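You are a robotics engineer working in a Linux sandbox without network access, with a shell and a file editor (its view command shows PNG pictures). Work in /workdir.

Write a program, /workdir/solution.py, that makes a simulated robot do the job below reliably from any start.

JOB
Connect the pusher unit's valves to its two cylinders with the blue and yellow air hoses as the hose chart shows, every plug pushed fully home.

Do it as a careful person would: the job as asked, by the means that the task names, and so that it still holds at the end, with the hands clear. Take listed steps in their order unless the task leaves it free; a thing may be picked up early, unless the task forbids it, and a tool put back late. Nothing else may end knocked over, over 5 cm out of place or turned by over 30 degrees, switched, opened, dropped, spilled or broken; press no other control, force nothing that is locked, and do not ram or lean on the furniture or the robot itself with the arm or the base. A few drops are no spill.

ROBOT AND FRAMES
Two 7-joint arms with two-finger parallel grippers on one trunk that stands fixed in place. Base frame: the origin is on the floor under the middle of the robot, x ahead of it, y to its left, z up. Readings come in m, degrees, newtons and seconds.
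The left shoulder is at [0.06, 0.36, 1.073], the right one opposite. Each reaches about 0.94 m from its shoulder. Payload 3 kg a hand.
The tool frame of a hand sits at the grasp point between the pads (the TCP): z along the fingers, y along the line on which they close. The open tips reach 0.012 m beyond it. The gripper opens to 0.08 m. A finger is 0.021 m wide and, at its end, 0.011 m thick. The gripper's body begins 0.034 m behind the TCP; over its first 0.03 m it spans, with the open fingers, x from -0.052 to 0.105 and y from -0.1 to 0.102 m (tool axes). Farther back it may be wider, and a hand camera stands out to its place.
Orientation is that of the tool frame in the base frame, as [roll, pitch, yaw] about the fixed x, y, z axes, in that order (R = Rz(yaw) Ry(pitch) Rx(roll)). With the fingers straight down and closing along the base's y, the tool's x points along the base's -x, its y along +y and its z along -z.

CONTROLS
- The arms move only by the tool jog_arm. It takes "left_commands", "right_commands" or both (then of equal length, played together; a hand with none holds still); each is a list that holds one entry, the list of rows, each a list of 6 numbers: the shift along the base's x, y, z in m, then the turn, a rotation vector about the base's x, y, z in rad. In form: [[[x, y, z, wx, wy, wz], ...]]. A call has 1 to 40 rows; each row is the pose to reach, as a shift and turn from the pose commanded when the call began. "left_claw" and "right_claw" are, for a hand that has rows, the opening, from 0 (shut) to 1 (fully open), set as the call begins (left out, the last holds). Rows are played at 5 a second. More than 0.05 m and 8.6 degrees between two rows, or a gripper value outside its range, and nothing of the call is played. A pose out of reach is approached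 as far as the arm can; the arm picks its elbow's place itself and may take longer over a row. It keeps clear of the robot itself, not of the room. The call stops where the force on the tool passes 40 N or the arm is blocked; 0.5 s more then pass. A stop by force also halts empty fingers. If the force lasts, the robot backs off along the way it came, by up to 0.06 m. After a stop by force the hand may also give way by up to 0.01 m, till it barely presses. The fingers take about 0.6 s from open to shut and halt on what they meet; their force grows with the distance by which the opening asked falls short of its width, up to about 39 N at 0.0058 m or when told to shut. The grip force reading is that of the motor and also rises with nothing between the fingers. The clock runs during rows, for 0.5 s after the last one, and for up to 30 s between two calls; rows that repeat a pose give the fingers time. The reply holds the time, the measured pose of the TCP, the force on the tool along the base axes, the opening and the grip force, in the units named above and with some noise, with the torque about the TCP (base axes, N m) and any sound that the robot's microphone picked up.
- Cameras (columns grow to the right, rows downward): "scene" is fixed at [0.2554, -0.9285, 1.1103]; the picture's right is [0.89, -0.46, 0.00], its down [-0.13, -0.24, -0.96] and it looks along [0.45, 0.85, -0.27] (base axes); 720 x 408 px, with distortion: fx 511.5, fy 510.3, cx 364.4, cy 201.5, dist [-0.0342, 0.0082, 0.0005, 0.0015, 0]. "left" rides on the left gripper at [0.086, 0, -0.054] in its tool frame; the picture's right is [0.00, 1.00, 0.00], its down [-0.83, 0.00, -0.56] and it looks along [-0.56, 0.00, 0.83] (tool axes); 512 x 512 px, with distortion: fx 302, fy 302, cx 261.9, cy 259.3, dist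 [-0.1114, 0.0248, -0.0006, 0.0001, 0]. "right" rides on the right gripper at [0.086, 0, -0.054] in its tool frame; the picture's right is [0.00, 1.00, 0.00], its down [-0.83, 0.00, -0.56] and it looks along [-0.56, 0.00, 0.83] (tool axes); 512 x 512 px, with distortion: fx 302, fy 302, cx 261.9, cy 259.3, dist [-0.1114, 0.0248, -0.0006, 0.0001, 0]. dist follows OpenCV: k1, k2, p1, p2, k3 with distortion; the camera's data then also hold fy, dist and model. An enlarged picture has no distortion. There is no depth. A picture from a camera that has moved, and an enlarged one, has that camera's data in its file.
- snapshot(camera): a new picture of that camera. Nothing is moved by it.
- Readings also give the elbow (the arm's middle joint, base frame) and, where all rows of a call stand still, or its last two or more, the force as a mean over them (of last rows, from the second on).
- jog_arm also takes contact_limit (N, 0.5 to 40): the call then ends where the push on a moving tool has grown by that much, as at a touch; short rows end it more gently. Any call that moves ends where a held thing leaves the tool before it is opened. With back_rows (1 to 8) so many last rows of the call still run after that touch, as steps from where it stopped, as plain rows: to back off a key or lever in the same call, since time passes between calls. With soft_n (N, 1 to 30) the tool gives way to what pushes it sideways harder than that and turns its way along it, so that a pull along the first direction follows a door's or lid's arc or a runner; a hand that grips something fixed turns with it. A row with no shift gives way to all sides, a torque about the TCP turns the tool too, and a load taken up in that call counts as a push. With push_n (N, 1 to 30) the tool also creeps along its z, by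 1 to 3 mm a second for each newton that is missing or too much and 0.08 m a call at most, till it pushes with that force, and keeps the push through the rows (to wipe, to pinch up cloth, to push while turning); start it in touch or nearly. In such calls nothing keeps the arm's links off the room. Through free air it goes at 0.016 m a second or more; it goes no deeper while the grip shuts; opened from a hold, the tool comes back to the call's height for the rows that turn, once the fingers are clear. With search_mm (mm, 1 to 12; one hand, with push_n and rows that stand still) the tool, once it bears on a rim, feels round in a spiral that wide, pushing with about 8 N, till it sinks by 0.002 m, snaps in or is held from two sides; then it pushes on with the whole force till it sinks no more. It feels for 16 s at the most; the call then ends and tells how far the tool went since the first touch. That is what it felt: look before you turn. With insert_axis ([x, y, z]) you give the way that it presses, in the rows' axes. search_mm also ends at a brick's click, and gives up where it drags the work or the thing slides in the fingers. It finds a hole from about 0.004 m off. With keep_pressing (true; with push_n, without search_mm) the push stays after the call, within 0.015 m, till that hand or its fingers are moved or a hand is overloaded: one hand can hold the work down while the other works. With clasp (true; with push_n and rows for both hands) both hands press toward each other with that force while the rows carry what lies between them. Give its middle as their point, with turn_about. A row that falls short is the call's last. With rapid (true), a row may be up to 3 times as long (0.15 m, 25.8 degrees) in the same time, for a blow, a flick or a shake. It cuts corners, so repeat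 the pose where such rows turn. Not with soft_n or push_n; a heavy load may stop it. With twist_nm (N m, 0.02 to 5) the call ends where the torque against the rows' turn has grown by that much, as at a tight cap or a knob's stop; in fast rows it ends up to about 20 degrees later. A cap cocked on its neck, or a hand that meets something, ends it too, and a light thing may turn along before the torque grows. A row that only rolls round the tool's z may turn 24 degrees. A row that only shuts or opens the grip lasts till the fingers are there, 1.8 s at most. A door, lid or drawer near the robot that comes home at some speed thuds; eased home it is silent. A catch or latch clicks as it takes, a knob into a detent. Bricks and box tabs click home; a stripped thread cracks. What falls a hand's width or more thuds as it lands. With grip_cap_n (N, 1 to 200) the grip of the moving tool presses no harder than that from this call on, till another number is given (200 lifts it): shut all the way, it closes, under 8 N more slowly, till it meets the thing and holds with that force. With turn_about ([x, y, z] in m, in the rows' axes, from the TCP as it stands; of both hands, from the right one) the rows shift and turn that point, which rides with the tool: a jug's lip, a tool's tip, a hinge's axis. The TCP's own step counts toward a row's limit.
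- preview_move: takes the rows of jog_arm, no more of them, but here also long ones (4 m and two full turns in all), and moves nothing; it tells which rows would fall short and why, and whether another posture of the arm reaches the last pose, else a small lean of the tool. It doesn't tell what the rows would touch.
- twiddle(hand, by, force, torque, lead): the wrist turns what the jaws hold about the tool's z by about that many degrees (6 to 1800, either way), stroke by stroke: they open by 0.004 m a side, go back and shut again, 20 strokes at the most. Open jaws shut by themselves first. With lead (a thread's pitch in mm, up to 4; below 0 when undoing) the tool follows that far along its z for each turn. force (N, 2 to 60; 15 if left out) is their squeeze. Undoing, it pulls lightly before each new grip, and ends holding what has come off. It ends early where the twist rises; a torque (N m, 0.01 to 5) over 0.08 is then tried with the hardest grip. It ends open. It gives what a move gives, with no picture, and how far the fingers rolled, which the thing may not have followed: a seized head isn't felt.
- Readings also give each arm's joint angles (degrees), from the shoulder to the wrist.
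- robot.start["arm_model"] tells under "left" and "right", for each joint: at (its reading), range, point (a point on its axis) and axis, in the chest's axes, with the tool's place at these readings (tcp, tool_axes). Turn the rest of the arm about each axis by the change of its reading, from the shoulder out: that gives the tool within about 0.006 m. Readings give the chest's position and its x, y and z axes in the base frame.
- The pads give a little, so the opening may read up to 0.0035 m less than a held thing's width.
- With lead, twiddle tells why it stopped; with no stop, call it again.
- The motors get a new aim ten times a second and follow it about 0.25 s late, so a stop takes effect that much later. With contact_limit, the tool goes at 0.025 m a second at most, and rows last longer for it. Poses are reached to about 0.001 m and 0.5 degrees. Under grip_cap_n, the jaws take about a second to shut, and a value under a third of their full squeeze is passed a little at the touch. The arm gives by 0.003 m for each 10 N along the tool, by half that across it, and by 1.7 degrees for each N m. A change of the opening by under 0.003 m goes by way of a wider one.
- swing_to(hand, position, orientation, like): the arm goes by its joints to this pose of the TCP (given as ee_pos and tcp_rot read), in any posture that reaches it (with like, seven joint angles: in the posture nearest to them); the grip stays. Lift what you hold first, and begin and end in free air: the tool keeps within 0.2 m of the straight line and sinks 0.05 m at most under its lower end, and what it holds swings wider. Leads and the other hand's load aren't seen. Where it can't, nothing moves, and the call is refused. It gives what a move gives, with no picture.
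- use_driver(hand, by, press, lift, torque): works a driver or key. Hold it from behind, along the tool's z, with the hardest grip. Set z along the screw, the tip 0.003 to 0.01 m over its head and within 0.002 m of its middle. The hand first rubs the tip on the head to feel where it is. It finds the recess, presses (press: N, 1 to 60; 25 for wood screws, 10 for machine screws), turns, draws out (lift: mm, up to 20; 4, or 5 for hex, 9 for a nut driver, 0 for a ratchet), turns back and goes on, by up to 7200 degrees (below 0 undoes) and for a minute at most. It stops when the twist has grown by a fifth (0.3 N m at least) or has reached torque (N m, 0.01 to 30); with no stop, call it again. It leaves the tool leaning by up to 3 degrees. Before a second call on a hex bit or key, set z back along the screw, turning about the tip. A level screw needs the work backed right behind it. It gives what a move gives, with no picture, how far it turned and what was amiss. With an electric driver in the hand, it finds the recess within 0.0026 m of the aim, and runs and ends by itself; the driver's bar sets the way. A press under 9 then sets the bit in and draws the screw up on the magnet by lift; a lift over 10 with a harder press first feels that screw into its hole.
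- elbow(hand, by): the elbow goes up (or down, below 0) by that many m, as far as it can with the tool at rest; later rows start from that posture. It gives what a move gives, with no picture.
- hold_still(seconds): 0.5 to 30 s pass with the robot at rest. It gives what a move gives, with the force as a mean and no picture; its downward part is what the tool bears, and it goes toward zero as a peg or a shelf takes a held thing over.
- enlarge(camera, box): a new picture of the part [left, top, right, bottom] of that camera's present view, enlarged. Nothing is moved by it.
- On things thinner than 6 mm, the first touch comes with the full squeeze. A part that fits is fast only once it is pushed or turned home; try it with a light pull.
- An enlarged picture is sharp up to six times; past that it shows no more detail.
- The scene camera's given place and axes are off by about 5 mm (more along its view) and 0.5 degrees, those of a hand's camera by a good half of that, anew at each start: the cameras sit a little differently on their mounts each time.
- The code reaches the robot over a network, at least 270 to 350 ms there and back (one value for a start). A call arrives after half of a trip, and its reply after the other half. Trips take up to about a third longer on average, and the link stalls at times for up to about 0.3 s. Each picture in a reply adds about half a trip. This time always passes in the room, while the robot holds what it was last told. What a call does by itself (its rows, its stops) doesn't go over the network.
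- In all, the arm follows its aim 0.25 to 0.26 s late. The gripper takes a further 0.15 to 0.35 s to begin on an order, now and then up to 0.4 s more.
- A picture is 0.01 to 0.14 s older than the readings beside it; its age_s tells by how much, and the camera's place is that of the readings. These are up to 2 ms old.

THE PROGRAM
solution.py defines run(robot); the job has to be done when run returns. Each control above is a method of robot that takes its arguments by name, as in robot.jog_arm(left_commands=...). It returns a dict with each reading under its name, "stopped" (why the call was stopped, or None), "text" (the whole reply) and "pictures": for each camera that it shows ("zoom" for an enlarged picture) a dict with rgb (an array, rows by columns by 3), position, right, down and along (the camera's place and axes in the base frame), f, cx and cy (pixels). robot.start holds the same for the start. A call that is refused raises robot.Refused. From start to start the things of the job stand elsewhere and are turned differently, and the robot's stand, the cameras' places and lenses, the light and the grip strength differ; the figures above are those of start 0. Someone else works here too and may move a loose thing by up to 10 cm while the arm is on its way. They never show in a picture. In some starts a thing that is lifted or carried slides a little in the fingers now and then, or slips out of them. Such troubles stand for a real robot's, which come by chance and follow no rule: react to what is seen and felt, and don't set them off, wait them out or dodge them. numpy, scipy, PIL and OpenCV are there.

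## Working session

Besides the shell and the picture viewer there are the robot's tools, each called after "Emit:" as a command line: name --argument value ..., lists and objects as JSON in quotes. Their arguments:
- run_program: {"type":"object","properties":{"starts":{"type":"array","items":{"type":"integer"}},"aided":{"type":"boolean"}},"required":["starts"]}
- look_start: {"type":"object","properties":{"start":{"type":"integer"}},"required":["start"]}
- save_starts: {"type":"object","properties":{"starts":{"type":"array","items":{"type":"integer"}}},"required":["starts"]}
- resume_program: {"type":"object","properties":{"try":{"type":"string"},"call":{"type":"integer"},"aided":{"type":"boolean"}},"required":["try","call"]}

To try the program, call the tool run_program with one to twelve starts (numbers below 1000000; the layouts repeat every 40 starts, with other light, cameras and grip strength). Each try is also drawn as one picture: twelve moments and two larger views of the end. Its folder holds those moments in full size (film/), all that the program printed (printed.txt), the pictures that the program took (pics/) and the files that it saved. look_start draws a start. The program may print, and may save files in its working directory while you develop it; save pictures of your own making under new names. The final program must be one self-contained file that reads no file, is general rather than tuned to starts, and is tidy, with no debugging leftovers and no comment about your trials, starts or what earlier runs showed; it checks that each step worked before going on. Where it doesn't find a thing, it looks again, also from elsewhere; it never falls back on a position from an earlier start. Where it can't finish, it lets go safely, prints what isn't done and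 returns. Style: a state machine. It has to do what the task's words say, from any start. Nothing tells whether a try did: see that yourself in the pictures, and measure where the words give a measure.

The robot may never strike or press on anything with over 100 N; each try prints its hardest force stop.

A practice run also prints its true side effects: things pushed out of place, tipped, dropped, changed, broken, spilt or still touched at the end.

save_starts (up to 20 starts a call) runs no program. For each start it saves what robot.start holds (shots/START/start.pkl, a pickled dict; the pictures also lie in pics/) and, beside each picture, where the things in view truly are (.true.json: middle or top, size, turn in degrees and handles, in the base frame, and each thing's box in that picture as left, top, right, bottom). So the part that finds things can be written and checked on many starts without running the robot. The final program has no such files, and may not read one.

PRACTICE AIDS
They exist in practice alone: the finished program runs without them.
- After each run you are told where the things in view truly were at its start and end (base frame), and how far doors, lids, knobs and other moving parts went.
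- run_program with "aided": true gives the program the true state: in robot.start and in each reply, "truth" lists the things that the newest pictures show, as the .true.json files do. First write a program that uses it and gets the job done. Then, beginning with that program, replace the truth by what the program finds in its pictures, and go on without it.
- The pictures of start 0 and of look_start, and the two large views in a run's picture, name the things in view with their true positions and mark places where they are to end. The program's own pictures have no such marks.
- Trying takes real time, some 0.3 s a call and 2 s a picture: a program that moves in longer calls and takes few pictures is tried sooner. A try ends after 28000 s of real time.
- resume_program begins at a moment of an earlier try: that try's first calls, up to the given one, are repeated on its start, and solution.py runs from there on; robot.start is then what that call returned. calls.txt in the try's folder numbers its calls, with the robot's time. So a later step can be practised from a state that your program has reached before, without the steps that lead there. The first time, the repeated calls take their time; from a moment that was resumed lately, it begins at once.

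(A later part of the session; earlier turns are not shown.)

Emit:
run_program --starts '[85,44,48,54,55,56,57,58]'

```text
start 85: the program ran to its end; ended at 1062 s after 320 calls; force stops 0; side effects: none; picture: runs/032_start85/film.png
truly, at the start (base frame, m): blue air hose middle [0.691, -0.295, 0.743]; blue hose plug middle [0.758, -0.115, 0.747], turned 161.0 degrees; blue hose plug middle [0.63, -0.476, 0.747], turned -16.0 degrees; yellow air hose middle [0.69, -0.094, 0.745]; yellow hose plug middle [0.623, 0.085, 0.747], turned -162.0 degrees; yellow hose plug middle [0.778, -0.264, 0.747], turned 27.0 degrees; blue air hose middle [0.709, -0.264, 0.745]; blue hose plug middle [0.661, -0.079, 0.747], turned -162.0 degrees; blue hose plug middle [0.74, -0.453, 0.747], turned 5.0 degrees; yellow air hose middle [0.647, -0.193, 0.746]; yellow hose plug middle [0.721, -0.016, 0.747], turned -22.0 degrees; yellow hose plug middle [0.562, -0.365, 0.747], turned 155.0 degrees; guide pillar middle [0.7, 0.225, 0.784], turned 0.0 degrees; guide pillar middle [0.75, 0.225, 0.784], turned 0.0 degrees; guide pillar middle [0.8, 0.225, 0.784], turned 0.0 degrees; thick guide pillar middle [0.85, 0.225, 0.784], turned 0.0 degrees
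truly, at the end (base frame, m): blue air hose middle [0.688, -0.244, 0.757]; blue hose plug middle [0.787, -0.295, 0.776], turned -85.0 degrees; blue hose plug middle [0.787, -0.198, 0.776], turned -92.0 degrees; yellow air hose middle [0.691, -0.311, 0.759]; yellow hose plug middle [0.787, -0.234, 0.776], turned -90.0 degrees; yellow hose plug middle [0.787, -0.385, 0.776], turned -90.0 degrees; blue air hose middle [0.687, -0.094, 0.758]; blue hose plug middle [0.787, -0.065, 0.776], turned -88.0 degrees; blue hose plug middle [0.787, -0.126, 0.776], turned 93.0 degrees; yellow air hose middle [0.696, -0.071, 0.757]; yellow hose plug middle [0.787, 0.025, 0.776], turned -89.0 degrees; yellow hose plug middle [0.787, -0.162, 0.776], turned -90.0 degrees; guide pillar middle [0.7, 0.225, 0.784], turned 0.0 degrees; guide pillar middle [0.75, 0.225, 0.784], turned 0.0 degrees; guide pillar middle [0.8, 0.225, 0.784], turned 0.0 degrees; thick guide pillar middle [0.85, 0.225, 0.784], turned 0.0 degrees
Done: 1A to pusher 1 OUT.
Done: 1B to pusher 1 BACK.
Done: 2A to pusher 2 OUT.
Done: 2B to pusher 2 BACK.
 rake p p p 1B 1A 1OUT 2B 2BACK 1BACK 2A 2OUT | real 1739

start 44: the program ran to its end; ended at 1051 s after 311 calls; force stops 0; side effects: none; picture: runs/032_start44/film.png
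truly, at the start (base frame, m): blue air hose middle [0.637, -0.288, 0.743]; blue hose plug middle [0.587, -0.103, 0.747], turned -165.0 degrees; blue hose plug middle [0.689, -0.473, 0.747], turned 15.0 degrees; yellow air hose middle [0.658, -0.111, 0.743]; yellow hose plug middle [0.672, 0.08, 0.747], turned 176.0 degrees; yellow hose plug middle [0.657, -0.303, 0.747], turned 3.0 degrees; blue air hose middle [0.7, -0.194, 0.746]; blue hose plug middle [0.789, -0.025, 0.747], turned 159.0 degrees; blue hose plug middle [0.587, -0.348, 0.747], turned -47.0 degrees; yellow air hose middle [0.703, -0.178, 0.745]; yellow hose plug middle [0.693, 0.013, 0.747], turned -177.0 degrees; yellow hose plug middle [0.719, -0.37, 0.747], turned 4.0 degrees; guide pillar middle [0.7, 0.225, 0.784], turned 0.0 degrees; guide pillar middle [0.75, 0.225, 0.784], turned 0.0 degrees; cavity insert middle [0.62, 0.315, 0.752], turned 6.0 degrees; guide pillar middle [0.8, 0.225, 0.784], turned 0.0 degrees
truly, at the end (base frame, m): blue air hose middle [0.687, -0.099, 0.758]; blue hose plug middle [0.787, -0.126, 0.776], turned 86.0 degrees; blue hose plug middle [0.787, -0.065, 0.776], turned 92.0 degrees; yellow air hose middle [0.696, -0.07, 0.757]; yellow hose plug middle [0.787, -0.162, 0.776], turned 90.0 degrees; yellow hose plug middle [0.787, 0.025, 0.776], turned 91.0 degrees; blue air hose middle [0.688, -0.247, 0.758]; blue hose plug middle [0.787, -0.295, 0.776], turned 88.0 degrees; blue hose plug middle [0.787, -0.198, 0.776], turned 91.0 degrees; yellow air hose middle [0.691, -0.31, 0.758]; yellow hose plug middle [0.787, -0.234, 0.776], turned -90.0 degrees; yellow hose plug middle [0.787, -0.385, 0.776], turned -90.0 degrees; bronze filter middle [0.705,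 -0.62, 0.757], turned 0.0 degrees; bronze filter middle [0.755, -0.62, 0.757], turned 0.0 degrees; bronze filter middle [0.805, -0.62, 0.757], turned 0.0 degrees; pick head body middle [0.625, -0.78, 0.769], turned -84.0 degrees
Done: 1A to pusher 1 OUT.
Done: 1B to pusher 1 BACK.
Done: 2A to pusher 2 OUT.
Done: 2B to pusher 2 BACK.
 rake p 2B 2BACK p 2A 2OUT 1B? 1BACK 1A 1OUT | real 1719

start 48: the program ran to its end; ended at 971 s after 295 calls; force stops 0; side effects: none; picture: runs/032_start48/film.png
truly, at the start (base frame, m): blue air hose middle [0.588, -0.161, 0.743]; blue hose plug middle [0.592, 0.031, 0.747], turned 179.0 degrees; blue hose plug middle [0.586, -0.353, 0.747], turned -1.0 degrees; yellow air hose middle [0.739, -0.278, 0.743]; yellow hose plug middle [0.788, -0.093, 0.747], turned 160.0 degrees; yellow hose plug middle [0.725, -0.468, 0.747], turned 1.0 degrees; blue air hose middle [0.648, -0.247, 0.743]; blue hose plug middle [0.674, -0.057, 0.747], turned 172.0 degrees; blue hose plug middle [0.623, -0.437, 0.747], turned -8.0 degrees; yellow air hose middle [0.742, -0.115, 0.745]; yellow hose plug middle [0.734, 0.075, 0.747], turned -4.0 degrees; yellow hose plug middle [0.787, -0.3, 0.747], turned -150.0 degrees; guide pillar middle [0.7, 0.225, 0.784], turned 0.0 degrees; guide pillar middle [0.75, 0.225, 0.784], turned 0.0 degrees; cavity insert middle [0.62, 0.315, 0.752], turned 6.0 degrees; guide pillar middle [0.8, 0.225, 0.784], turned 0.0 degrees
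truly, at the end (base frame, m): blue air hose middle [0.687, -0.098, 0.757]; blue hose plug middle [0.787, -0.126, 0.776], turned 90.0 degrees; blue hose plug middle [0.787, -0.065, 0.776], turned 89.0 degrees; yellow air hose middle [0.691, -0.306, 0.761]; yellow hose plug middle [0.787, -0.385, 0.776], turned 88.0 degrees; yellow hose plug middle [0.787, -0.234, 0.776], turned 91.0 degrees; blue air hose middle [0.688, -0.246, 0.757]; blue hose plug middle [0.787, -0.198, 0.776], turned 88.0 degrees; blue hose plug middle [0.787, -0.295, 0.776], turned -90.0 degrees; yellow air hose middle [0.695, -0.07, 0.762]; yellow hose plug middle [0.787, -0.162, 0.776], turned -93.0 degrees; yellow hose plug middle [0.787, 0.025, 0.776], turned 95.0 degrees; guide pillar middle [0.7, 0.225, 0.784], turned 0.0 degrees; guide pillar middle [0.75, 0.225, 0.784], turned 0.0 degrees; guide pillar middle [0.8, 0.225, 0.784], turned 0.0 degrees; thick guide pillar middle [0.85, 0.225, 0.784], turned 0.0 degrees
Plugged in, but not confirmed: the hose from 1A to pusher 1 OUT.
Done: 1B to pusher 1 BACK.
Done: 2A to pusher 2 OUT.
Done: 2B to pusher 2 BACK.
 rake 2A 2OUT 1A 1OUT rake 2B 2BACK? 1B 1BACK? | real 1512

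start 54: the program ran to its end; ended at 1372 s after 414 calls; force stops 0; side effects: air hose0 a on the floor; air hose0 b on the floor; picture: runs/032_start54/film.png
truly, at the start (base frame, m): blue air hose middle [0.66, -0.064, 0.745]; blue hose plug middle [0.728, 0.115, 0.747], turned 161.0 degrees; blue hose plug middle [0.6, -0.246, 0.747], turned -16.0 degrees; yellow air hose middle [0.666, -0.099, 0.743]; yellow hose plug middle [0.623, 0.08, 0.747], turned 29.0 degrees; yellow hose plug middle [0.625, -0.279, 0.747], turned 156.0 degrees; blue air hose middle [0.747, -0.161, 0.745]; blue hose plug middle [0.748, 0.029, 0.747], turned 4.0 degrees; blue hose plug middle [0.699, -0.343, 0.747], turned 156.0 degrees; yellow air hose middle [0.755, -0.298, 0.743]; yellow hose plug middle [0.742, -0.107, 0.747], turned -179.0 degrees; yellow hose plug middle [0.767, -0.489, 0.747], turned -1.0 degrees; guide pillar middle [0.7, 0.225, 0.784], turned 0.0 degrees
truly, at the end (base frame, m): blue air hose middle [0.472, 0.222, 0.003]; blue hose plug middle [0.471, 0.03, 0.007], turned 2.0 degrees; blue hose plug middle [0.487, 0.413, 0.007], turned 172.0 degrees; yellow air hose middle [0.696, -0.069, 0.757]; yellow hose plug middle [0.787, -0.162, 0.776], turned -85.0 degrees; yellow hose plug middle [0.787, 0.025, 0.776], turned 97.0 degrees; blue air hose middle [0.688, -0.247, 0.757]; blue hose plug middle [0.787, -0.198, 0.776], turned -89.0 degrees; blue hose plug middle [0.787, -0.295, 0.776], turned -91.0 degrees; yellow air hose middle [0.691, -0.306, 0.761]; yellow hose plug middle [0.787, -0.234, 0.776], turned -87.0 degrees; yellow hose plug middle [0.787, -0.385, 0.776], turned -91.0 degrees; bronze filter middle [0.705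, -0.62, 0.757], turned 0.0 degrees; bronze filter middle [0.755, -0.62, 0.757], turned 0.0 degrees; bronze filter middle [0.805, -0.62, 0.757], turned 0.0 degrees; pick head body middle [0.625, -0.78, 0.769], turned -84.0 degrees
Not done: the hose from 1A to pusher 1 OUT.
Done: 1B to pusher 1 BACK.
Done: 2A to pusher 2 OUT.
Done: 2B to pusher 2 BACK.
 rake??? 1B??? 1BACK??? 2A??? 2OUT??? rake??? 2B??? 2BACK??? | real 2126

start 55: the program ran to its end; ended at 1294 s after 391 calls; force stops 0; side effects: none; picture: runs/032_start55/film.png
truly, at the start (base frame, m): blue air hose middle [0.603, -0.093, 0.743]; blue hose plug middle [0.61, 0.099, 0.747], turned 178.0 degrees; blue hose plug middle [0.597, -0.285, 0.747], turned -2.0 degrees; yellow air hose middle [0.64, -0.157, 0.743]; yellow hose plug middle [0.638, 0.035, 0.747], turned -179.0 degrees; yellow hose plug middle [0.644, -0.349, 0.747], turned 1.0 degrees; blue air hose middle [0.719, -0.276, 0.743]; blue hose plug middle [0.664, -0.093, 0.747], turned -163.0 degrees; blue hose plug middle [0.769, -0.462, 0.747], turned 12.0 degrees; yellow air hose middle [0.739, -0.188, 0.745]; yellow hose plug middle [0.726, -0.003, 0.747], turned -161.0 degrees; yellow hose plug middle [0.674, -0.361, 0.747], turned -50.0 degrees; guide pillar middle [0.7, 0.225, 0.784], turned 0.0 degrees; guide pillar middle [0.75, 0.225, 0.784], turned 0.0 degrees; guide pillar middle [0.8, 0.225, 0.784], turned 0.0 degrees; cavity insert middle [0.62, 0.315, 0.752], turned 6.0 degrees
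truly, at the end (base frame, m): blue air hose middle [0.689, -0.087, 0.757]; blue hose plug middle [0.787, -0.126, 0.776], turned 88.0 degrees; blue hose plug middle [0.787, -0.065, 0.776], turned 90.0 degrees; yellow air hose middle [0.694, -0.065, 0.763]; yellow hose plug middle [0.787, -0.162, 0.776], turned 90.0 degrees; yellow hose plug middle [0.787, 0.025, 0.776], turned 90.0 degrees; blue air hose middle [0.688, -0.244, 0.757]; blue hose plug middle [0.787, -0.295, 0.775], turned -86.0 degrees; blue hose plug middle [0.787, -0.198, 0.776], turned -91.0 degrees; yellow air hose middle [0.692, -0.309, 0.758]; yellow hose plug middle [0.787, -0.385, 0.776], turned 89.0 degrees; yellow hose plug middle [0.787, -0.234, 0.776], turned 90.0 degrees; guide pillar middle [0.7, 0.225, 0.784], turned 0.0 degrees; guide pillar middle [0.75, 0.225, 0.784], turned 0.0 degrees; guide pillar middle [0.8, 0.225, 0.784], turned 0.0 degrees; thick guide pillar middle [0.85, 0.225, 0.784], turned 0.0 degrees
Done: 1A to pusher 1 OUT.
Done: 1B to pusher 1 BACK.
Done: 2A to pusher 2 OUT.
Done: 2B to pusher 2 BACK.
 2B 1A 1OUT p rake P 1B[inspect>take]? T 2BACK? 1B? 1BACK? 2A 2OUT | real 2012

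start 56: the program ran to its end; ended at 1009 s after 304 calls; force stops 0; side effects: none; picture: runs/032_start56/film.png
truly, at the start (base frame, m): blue air hose middle [0.596, -0.086, 0.743]; blue hose plug middle [0.6, 0.106, 0.747], turned 179.0 degrees; blue hose plug middle [0.594, -0.278, 0.747], turned -1.0 degrees; yellow air hose middle [0.714, -0.118, 0.745]; yellow hose plug middle [0.646, 0.062, 0.747], turned 21.0 degrees; yellow hose plug middle [0.78, -0.298, 0.747], turned -159.0 degrees; blue air hose middle [0.676, -0.284, 0.743]; blue hose plug middle [0.655, -0.094, 0.747], turned -180.0 degrees; blue hose plug middle [0.72, -0.47, 0.747], turned 15.0 degrees; yellow air hose middle [0.697, -0.193, 0.745]; yellow hose plug middle [0.726, -0.004, 0.747], turned 174.0 degrees; yellow hose plug middle [0.646, -0.377, 0.747], turned -36.0 degrees; guide pillar middle [0.7, 0.225, 0.784], turned 0.0 degrees; guide pillar middle [0.75, 0.225, 0.784], turned 0.0 degrees; cavity insert middle [0.62, 0.315, 0.752], turned 6.0 degrees; guide pillar middle [0.8, 0.225, 0.784], turned 0.0 degrees
truly, at the end (base frame, m): blue air hose middle [0.688, -0.247, 0.756]; blue hose plug middle [0.787, -0.295, 0.776], turned 89.0 degrees; blue hose plug middle [0.787, -0.198, 0.776], turned 92.0 degrees; yellow air hose middle [0.695, -0.071, 0.763]; yellow hose plug middle [0.787, -0.162, 0.776], turned -89.0 degrees; yellow hose plug middle [0.787, 0.025, 0.776], turned -90.0 degrees; blue air hose middle [0.687, -0.096, 0.758]; blue hose plug middle [0.787, -0.065, 0.776], turned -90.0 degrees; blue hose plug middle [0.787, -0.126, 0.776], turned -90.0 degrees; yellow air hose middle [0.692, -0.305, 0.762]; yellow hose plug middle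 [0.787, -0.385, 0.776], turned -89.0 degrees; yellow hose plug middle [0.787, -0.234, 0.776], turned -90.0 degrees; bronze filter middle [0.705, -0.62, 0.757], turned 0.0 degrees; bronze filter middle [0.755, -0.62, 0.757], turned 0.0 degrees; bronze filter middle [0.805, -0.62, 0.757], turned 0.0 degrees
Done: 1A to pusher 1 OUT.
Done: 1B to pusher 1 BACK.
Done: 2A to pusher 2 OUT.
Done: 2B to pusher 2 BACK.
 2A P 2OUT rake 2B? T 2BACK 1A 1OUT 1B 1BACK | real 1591

start 57: the program ran to its end; ended at 1006 s after 294 calls; force stops 0; side effects: none; picture: runs/032_start57/film.png
truly, at the start (base frame, m): blue air hose middle [0.594, -0.208, 0.745]; blue hose plug middle [0.573, -0.018, 0.747], turned -178.0 degrees; blue hose plug middle [0.635, -0.395, 0.747], turned 13.0 degrees; yellow air hose middle [0.607, -0.215, 0.743]; yellow hose plug middle [0.613, -0.024, 0.747], turned 4.0 degrees; yellow hose plug middle [0.566, -0.401, 0.747], turned 163.0 degrees; blue air hose middle [0.64, -0.116, 0.743]; blue hose plug middle [0.621, 0.075, 0.747], turned -173.0 degrees; blue hose plug middle [0.658, -0.307, 0.747], turned 6.0 degrees; yellow air hose middle [0.707, -0.178, 0.743]; yellow hose plug middle [0.693, 0.014, 0.747], turned -175.0 degrees; yellow hose plug middle [0.723, -0.369, 0.747], turned 5.0 degrees; guide pillar middle [0.7, 0.275, 0.784], turned 0.0 degrees; guide pillar middle [0.75, 0.275, 0.784], turned 0.0 degrees; guide pillar middle [0.8, 0.275, 0.784], turned 0.0 degrees; cavity insert middle [0.62, 0.365, 0.752], turned 6.0 degrees
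truly, at the end (base frame, m): blue air hose middle [0.687, -0.043, 0.758]; blue hose plug middle [0.787, -0.076, 0.776], turned 89.0 degrees; blue hose plug middle [0.787, -0.015, 0.776], turned 91.0 degrees; yellow air hose middle [0.693, -0.263, 0.757]; yellow hose plug middle [0.787, -0.184, 0.776], turned 90.0 degrees; yellow hose plug middle [0.787, -0.335, 0.776], turned 92.0 degrees; blue air hose middle [0.689, -0.194, 0.757]; blue hose plug middle [0.787, -0.148, 0.776], turned 89.0 degrees; blue hose plug middle [0.787, -0.245, 0.775], turned 93.0 degrees; yellow air hose middle [0.696, -0.02, 0.757]; yellow hose plug middle [0.787, 0.075, 0.776], turned -88.0 degrees; yellow hose plug middle [0.787, -0.112, 0.776], turned -92.0 degrees; guide pillar middle [0.7, 0.275, 0.784], turned 0.0 degrees; guide pillar middle [0.75, 0.275, 0.784], turned 0.0 degrees; guide pillar middle [0.8, 0.275, 0.784], turned 0.0 degrees; thick guide pillar middle [0.85, 0.275, 0.784], turned 0.0 degrees
Done: 1A to pusher 1 OUT.
Done: 1B to pusher 1 BACK.
Done: 2A to pusher 2 OUT.
Done: 2B to pusher 2 BACK.
 rake 1B 1BACK 1A 2B[inspect>take] 1OUT 2B 2BACK 2A 2OUT | real 1620

start 58: the program ran to its end; ended at 1249 s after 388 calls; force stops 0; side effects: none; picture: runs/032_start58/film.png
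truly, at the start (base frame, m): blue air hose middle [0.585, -0.063, 0.743]; blue hose plug middle [0.599, 0.129, 0.747], turned 176.0 degrees; blue hose plug middle [0.573, -0.254, 0.747], turned -4.0 degrees; yellow air hose middle [0.767, -0.15, 0.743]; yellow hose plug middle [0.772, 0.042, 0.747], turned 179.0 degrees; yellow hose plug middle [0.764, -0.342, 0.747], turned -1.0 degrees; blue air hose middle [0.675, -0.215, 0.743]; blue hose plug middle [0.676, -0.023, 0.747], turned -180.0 degrees; blue hose plug middle [0.676, -0.407, 0.747], turned 0.0 degrees; yellow air hose middle [0.746, -0.258, 0.743]; yellow hose plug middle [0.728, -0.067, 0.747], turned -174.0 degrees; yellow hose plug middle [0.766, -0.449, 0.747], turned 6.0 degrees; guide pillar middle [0.7, 0.225, 0.784], turned 0.0 degrees; guide pillar middle [0.75, 0.225, 0.784], turned 0.0 degrees; guide pillar middle [0.8, 0.225, 0.784], turned 0.0 degrees; thick guide pillar middle [0.85, 0.225, 0.784], turned 0.0 degrees
truly, at the end (base frame, m): blue air hose middle [0.752, -0.067, 0.758]; blue hose plug middle [0.787, -0.126, 0.776], turned 89.0 degrees; blue hose plug middle [0.787, -0.065, 0.776], turned 92.0 degrees; yellow air hose middle [0.691, -0.31, 0.761]; yellow hose plug middle [0.787, -0.385, 0.776], turned 89.0 degrees; yellow hose plug middle [0.787, -0.234, 0.776], turned -92.0 degrees; blue air hose middle [0.688, -0.248, 0.757]; blue hose plug middle [0.787, -0.295, 0.776], turned 89.0 degrees; blue hose plug middle [0.787, -0.198, 0.776], turned -90.0 degrees; yellow air hose middle [0.696, -0.069, 0.759]; yellow hose plug middle [0.787, 0.025, 0.776], turned -90.0 degrees; yellow hose plug middle [0.787, -0.162, 0.776], turned -90.0 degrees; guide pillar middle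 [0.7, 0.225, 0.784], turned 0.0 degrees; guide pillar middle [0.75, 0.225, 0.784], turned 0.0 degrees; guide pillar middle [0.8, 0.225, 0.784], turned 0.0 degrees; cavity insert middle [0.62, 0.315, 0.752], turned 6.0 degrees
Plugged in, but not confirmed: the hose from 1A to pusher 1 OUT.
Done: 1B to pusher 1 BACK.
Done: 2A to pusher 2 OUT.
Done: 2B to pusher 2 BACK.
 wipe 1A p 2A? T 2OUT 1OUT? p? 2B? 2BACK? 1B? 1BACK? | real 1933
```

```bash
cd /workdir; python3 dev/tails.py runs/032_* 2>&1 | tail -20; sed -n 1,75p runs/032_start54/log.txt | cut -c1-220; python3 dev/logv.py runs/032_start54 0 2
```

```text
032_start55 2B lane -0.15 x -0.148 dx 0.002 dy 0.282 z 0.005 head 81 (model 75) pitch ['-3.6', [-0.12, -0.17, -126.88]]
032_start55 1A lane -0.16 x -0.159 dx 0.001 dy 0.281 z 0.005 head 85 (model 78) pitch ['2.8', [-0.19, 0.27, 88.37]]
032_start55 1B lane -0.17 x -0.127 dx 0.043 dy 0.299 z 0.005 head 75 (model 82) pitch ['0.0', [-0.15, -0.03, -46.45]]
032_start55 2A lane -0.17 x -0.174 dx -0.004 dy 0.270 z 0.005 head 89 (model 82) pitch ['0.9', [-0.14, -0.29, -114.51]]
032_start56 2A lane -0.17 x -0.140 dx 0.030 dy 0.284 z 0.005 head 75 (model 82) pitch ['-1.9', [-0.2, -0.09, -91.43]]
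032_start56 1A lane -0.16 x -0.151 dx 0.009 dy 0.287 z 0.006 head 80 (model 78) pitch ['-0.6', [-0.15, -0.29, -69.42]]
032_start56 1B lane -0.17 x -0.174 dx -0.004 dy 0.270 z 0.006 head 87 (model 82) pitch ['0.0', [-0.15, 0.21, 103.72]]
032_start57 1B lane -0.17 x -0.153 dx 0.017 dy 0.288 z 0.005 head 86 (model 82) pitch ['-0.6', [-0.12, -0.24, -87.88]]
032_start57 1A lane -0.16 x -0.153 dx 0.007 dy 0.284 z 0.005 head 83 (model 78) pitch ['-2.0', [-0.22, 0.1, 92.18]]
032_start57 2B lane -0.15 x -0.156 dx -0.006 dy 0.276 z 0.005 head 98 (model 75) pitch ['-3.5', [-0.16, -0.36, -80.58]]
032_start57 2A lane -0.17 x -0.173 dx -0.003 dy 0.272 z 0.006 head 91 (model 82) pitch ['0.0', [-0.17, 0.2, 96.86]]
032_start58 1A lane -0.16 x -0.154 dx 0.006 dy 0.279 z 0.004 head 83 (model 78) pitch ['-0.2', [-0.2, 0.3, 86.23]]
032_start58 2A lane -0.20 x -0.215 dx -0.015 dy 0.259 z 0.007 head 96 (model 95) pitch ['0.0', [-0.22, -0.23, -97.44]]
032_start58 2B lane -0.19 x -0.192 dx -0.002 dy 0.273 z 0.005 head 96 (model 91) pitch ['0.0', [-0.19, -0.17, -98.06]]
032_start58 1B lane -0.17 x -0.159 dx 0.011 dy 0.287 z 0.004 head 88 (model 82) pitch ['2.8', [-0.13, -0.31, -77.94]]
032_start85 1B lane -0.13 x -0.116 dx 0.014 dy 0.292 z 0.005 head 73 (model 68) pitch ['0.4', [-0.21, -0.19, -111.44]]
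032_start85 1A lane -0.17 x -0.163 dx 0.007 dy 0.280 z 0.005 head 87 (model 82) pitch ['0.0', [-0.12, -0.33, -91.68]]
032_start85 2B lane -0.13 x -0.117 dx 0.013 dy 0.294 z 0.006 head 76 (model 68) pitch ['-1.1', [-0.18, 0.25, 110.01]]
032_start85 2A lane -0.17 x -0.176 dx -0.006 dy 0.268 z 0.006 head 88 (model 82) pitch ['-1.9', [-0.16, -0.26, -89.66]]
30 mean [-1.6500e-01  5.0000e-03  2.8000e-01  8.5266e+01] std [0.015 0.011 0.009 5.843]
prepare (call 0)
   play 1 14 -> [0.35, 0.5, 1.12] [0.0, 0.0] at [0.3499, 0.4991, 1.1214] [-0.0, -0.0] w 0.0801 F [-0.1, 0.3, -0.3] {} t 3.6  
find_unit (call 1)
   play 2 8 -> [0.62, -0.15, 1.0] [0.0, 5.0] at [0.6206, -0.1505, 0.9991] [-0.2, 4.9] w 0.08 F [-0.5, 0.8, 1.0] {'right_claw': 1.0} t 6.1  
   view 0 call 3
calibrate (call 3)
   play 4 7 -> [-0.08, 0.1, 0.1] [0.0, 28.0] at [-0.0802, 0.1016, 0.1017] [0.2, 28.1] w 0.08 F [0.1, 0.2, -1.1] {} t 9.3  
   view 1 call 5
   play 6 9 -> [-0.09, 0.06, 0.11] [-45.0, 12.0] at [-0.0904, 0.0593, 0.1096] [-45.1, 12.2] w 0.08 F [-0.7, -0.2, -0.9] {} t 12.7  
   view 2 call 7
   play 8 15 -> [-0.09, -0.06, 0.11] [45.0, 12.0] at [-0.0902, -0.061, 0.1093] [45.1, 11.8] w 0.08 F [0.2, -0.8, -0.4] {} t 17.4  
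   view 3 call 9
   play 10 9 -> [-0.08, -0.1, 0.1] [0.0, 28.0] at [-0.0805, -0.099, 0.1004] [0.2, 28.2] w 0.08 F [-1.2, 0.0, 1.0] {} t 20.7  
   view 4 call 11
   play 12 8 -> [-0.07, 0.0, 0.14] [0.0, -12.0] at [-0.0693, 0.002, 0.1395] [0.3, -12.4] w 0.08 F [0.5, -0.6, 0.9] {} t 23.8  
   view 5 call 13
   unit [0.7958, -0.1803, 0.7749] [0.0035, -0.0021, -0.0059]
survey (call 13)
   play 14 8 -> [-0.17, -0.22, 0.235] [0.0, 0.0] at [-0.1693, -0.222, 0.236] [-0.1, 0.2] w 0.08 F [-0.2, 0.5, -0.4] {'right_claw': 1.0} t 27.2  
   view 6 call 15
   play 16 6 -> [-0.1, -0.08, 0.21] [0.0, -15.0] at [-0.1011, -0.0792, 0.2096] [-0.3, -14.9] w 0.08 F [0.0, 0.0, -0.3] {'right_claw': 1.0} t 30.0  
   view 7 call 17
   play 18 5 -> [-0.1, 0.08, 0.21] [0.0, -15.0] at [-0.0993, 0.0797, 0.2092] [0.2, -15.2] w 0.08 F [0.0, 0.1, -0.3] {'right_claw': 1.0} t 32.8  
   view 8 call 19
   play 20 5 -> [-0.17, 0.22, 0.235] [0.0, 0.0] at [-0.1706, 0.222, 0.2371] [-0.2, -0.1] w 0.08 F [0.7, -0.1, 0.0] {'right_claw': 1.0} t 35.4  
   view 9 call 21
   hoses [(0, (None, None), 7, False, True), (0, (None, None), 6, False, True), (1, (None, None), 6, False, True), (1, (None, None), 9, False, True)] cpu 17.2
plan (call 21)
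   step rake 0 (None, None) 29 [-0.027, 0.165, -0.02, 4.973, 27.0] [-0.178, 0.152, -0.02, 4.973, 20.0] None 1.45 cpu 4.4
approach (call 21)
   play 22 5 -> [-0.0274, 0.165, 0.11] [5.0, 27.0] at [-0.0288, 0.1634, 0.1103] [5.0, 27.0] w 0.0002 F [0.2, -0.1, 0.5] {'right_claw': 0.0} t 59.3  
   play 23 6 -> [-0.0274, 0.165, 0.0305] [5.0, 27.0] at [-0.0272, 0.1637, 0.0277] [5.1, 27.2] w 0.0002 F [0.4, 0.3, -0.4] {} t 61.4  
   view 10 call 24
   play 25 6 -> [-0.0274, 0.165, -0.0025] [5.0, 27.0] at [-0.0263, 0.1646, -0.0013] [5.1, 27.2] w 0.0002 F [1.1, 1.0, -0.3] {'contact_limit': 6} t 64.5  
   play 26 3 -> [-0.0274, 0.165, -0.0025] [5.0, 27.0] at [-0.0267, 0.1655, -0.0021] [5.0, 27.0] w 0.0002 F [-0.7, -0.6, 0.0] {'contact_limit': 6} t 65.9  
   play 27 3 -> [-0.0274, 0.165, -0.0025] [5.0, 27.0] at [-0.0277, 0.1647, -0.0032] [4.6, 26.8] w 0.0002 F [0.4, -0.1, -0.2] {'contact_limit': 6} t 67.4  
feel_table (call 27)
   play 28 20 -> [-0.0274, 0.165, -0.0245] [5.0, 27.0] at [-0.0272, 0.1654, -0.0192] [5.0, 27.0] w 0.0002 F [-0.4, 0.3, 0.6] {'contact_limit': 4} t 71.2 stopped in row 14 (right hand): the force on the tool changed by as
descend (call 28)
   play 29 2 -> [-0.0274, 0.165, -0.0176] [5.0, 27.0] at [-0.0272, 0.1655, -0.0184] [5.0, 27.0] w 0.0002 F [0.1, 0.0, -0.7] {'contact_limit': 4} t 72.5  
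rake (call 29)
   play 30 17 -> [-0.1778, 0.1519, -0.0182] [5.0, 20.0] at [-0.1784, 0.1517, -0.0173] [5.3, 20.2] w 0.0002 F [0.2, 0.0, 0.0] {'contact_limit': 8} t 79.7  
release (call 30)
   play 31 10 -> [-0.1702, 0.1524, 0.11] [5.3, 20.2] at [-0.1684, 0.153, 0.1099] [5.3, 20.1] w 0.0002 F [-0.5, -0.2, -0.4] {} t 82.7  thud, thud
survey (call 31)
   play 32 5 -> [-0.17, 0.22, 0.235] [0.0, 0.0] at [-0.1689, 0.2177, 0.2347] [-0.3, -0.1] w 0.08 F [0.2, -0.1, -0.2] {'right_claw': 1.0} t 84.6  
   view 11 call 33
   play 34 5 -> [-0.1, 0.08, 0.21] [0.0, -15.0] at [-0.1015, 0.08, 0.2085] [0.1, -15.2] w 0.08 F [0.4, -0.1, -0.1] {'right_claw': 1.0} t 87.2  
   view 12 call 35
   play 36 5 -> [-0.1, -0.08, 0.21] [0.0, -15.0] at [-0.1007, -0.0792, 0.2114] [0.2, -14.8] w 0.08 F [0.5, -0.2, 0.3] {'right_claw': 1.0} t 90.0  
   view 13 call 37
   play 38 5 -> [-0.17, -0.22, 0.235] [0.0, 0.0] at [-0.1696, -0.2214, 0.2368] [-0.4, 0.1] w 0.08 F [-0.3, 0.1, 0.1] {'right_claw': 1.0} t 92.6  
   view 14 call 39
   hoses [(0, (None, None), 11, False, True), (1, (None, None), 17, False, True), (1, (None, None), 4, False, True)] cpu 17.1
survey (call 39)
   play 40 2 -> [-0.1651, -0.1988, 0.232] [0.9, 0.0] at [-0.1656, -0.1986, 0.2318] [1.1, 0.1] w 0.08 F [-0.2, 0.8, -0.3] {'right_claw': 1.0} t 111.3  
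   view 15 call 41
   play 42 5 -> [-0.0903, -0.1104, 0.1979] [-14.9, -15.0] at [-0.088, -0.1076, 0.1961] [-14.6, -15.1] w 0.08 F [-0.5, 0.2, -0.5] {'right_claw': 1.0} t 113.8  
   view 16 call 43
   play 44 7 -> [-0.0724, 0.0945, 0.2056] [12.8, -15.0] at [-0.0747, 0.0937, 0.2054] [12.5, -15.0] w 0.08 F [-0.7, -0.4, 0.0] {'right_claw': 1.0} t 117.0  
   view 17 call 45
   play 46 6 -> [-0.1868, 0.2358, 0.2331] [-6.7, 0.0] at [-0.1883, 0.2347, 0.2331] [-6.7, 0.1] w 0.08 F [0.6, -0.3, -0.2] {'right_claw': 1.0} t 119.7  
   view 18 call 47
   hoses [(0, (None, None), 11, False, True), (1, (None, None), 4, False, True), (1, (None, None), 17, False, True)] cpu 16.6
survey (call 47)
   play 48 3 -> [-0.1882, 0.2337, 0.2221] [6.2, 0.0] at [-0.188, 0.2339, 0.2218] [6.3, -0.3] w 0.08 F [0.3, -0.5, 0.4] {'right_claw': 1.0} t 138.1  
   view 19 call 49
   play 50 6 -> [-0.0974, 0.0831, 0.2105] [3.4, -15.0] at [-0.095, 0.0827, 0.2101] [3.4, -14.6] w 0.08 F [0.3, 0.1, -0.5] {'right_claw': 1.0} t 140.8  
   view 20 call 51
   play 52 6 -> [-0.1206, -0.1113, 0.2013] [10.1, -15.0] at [-0.1207, -0.1111, 0.202] [9.9, -15.3] w 0.08 F [0.9, 0.5, -0.9] {'right_claw': 1.0} t 143.5  
   view 21 call 53
   play 54 4 -> [-0.1422, -0.1935, 0.2186] [3.5, 0.0] at [-0.1416, -0.1924, 0.218] [3.5, -0.1] w 0.08 F [0.0, 0.1, 0.2] {'right_claw': 1.0} t 146.6  
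   view 22 call 55
   hoses [(0, (None, None), 12, False, True), (1, (None, None), 5, False, True), (1, (None, None), 18, False, True)] cpu 17.8
survey (call 55)
```

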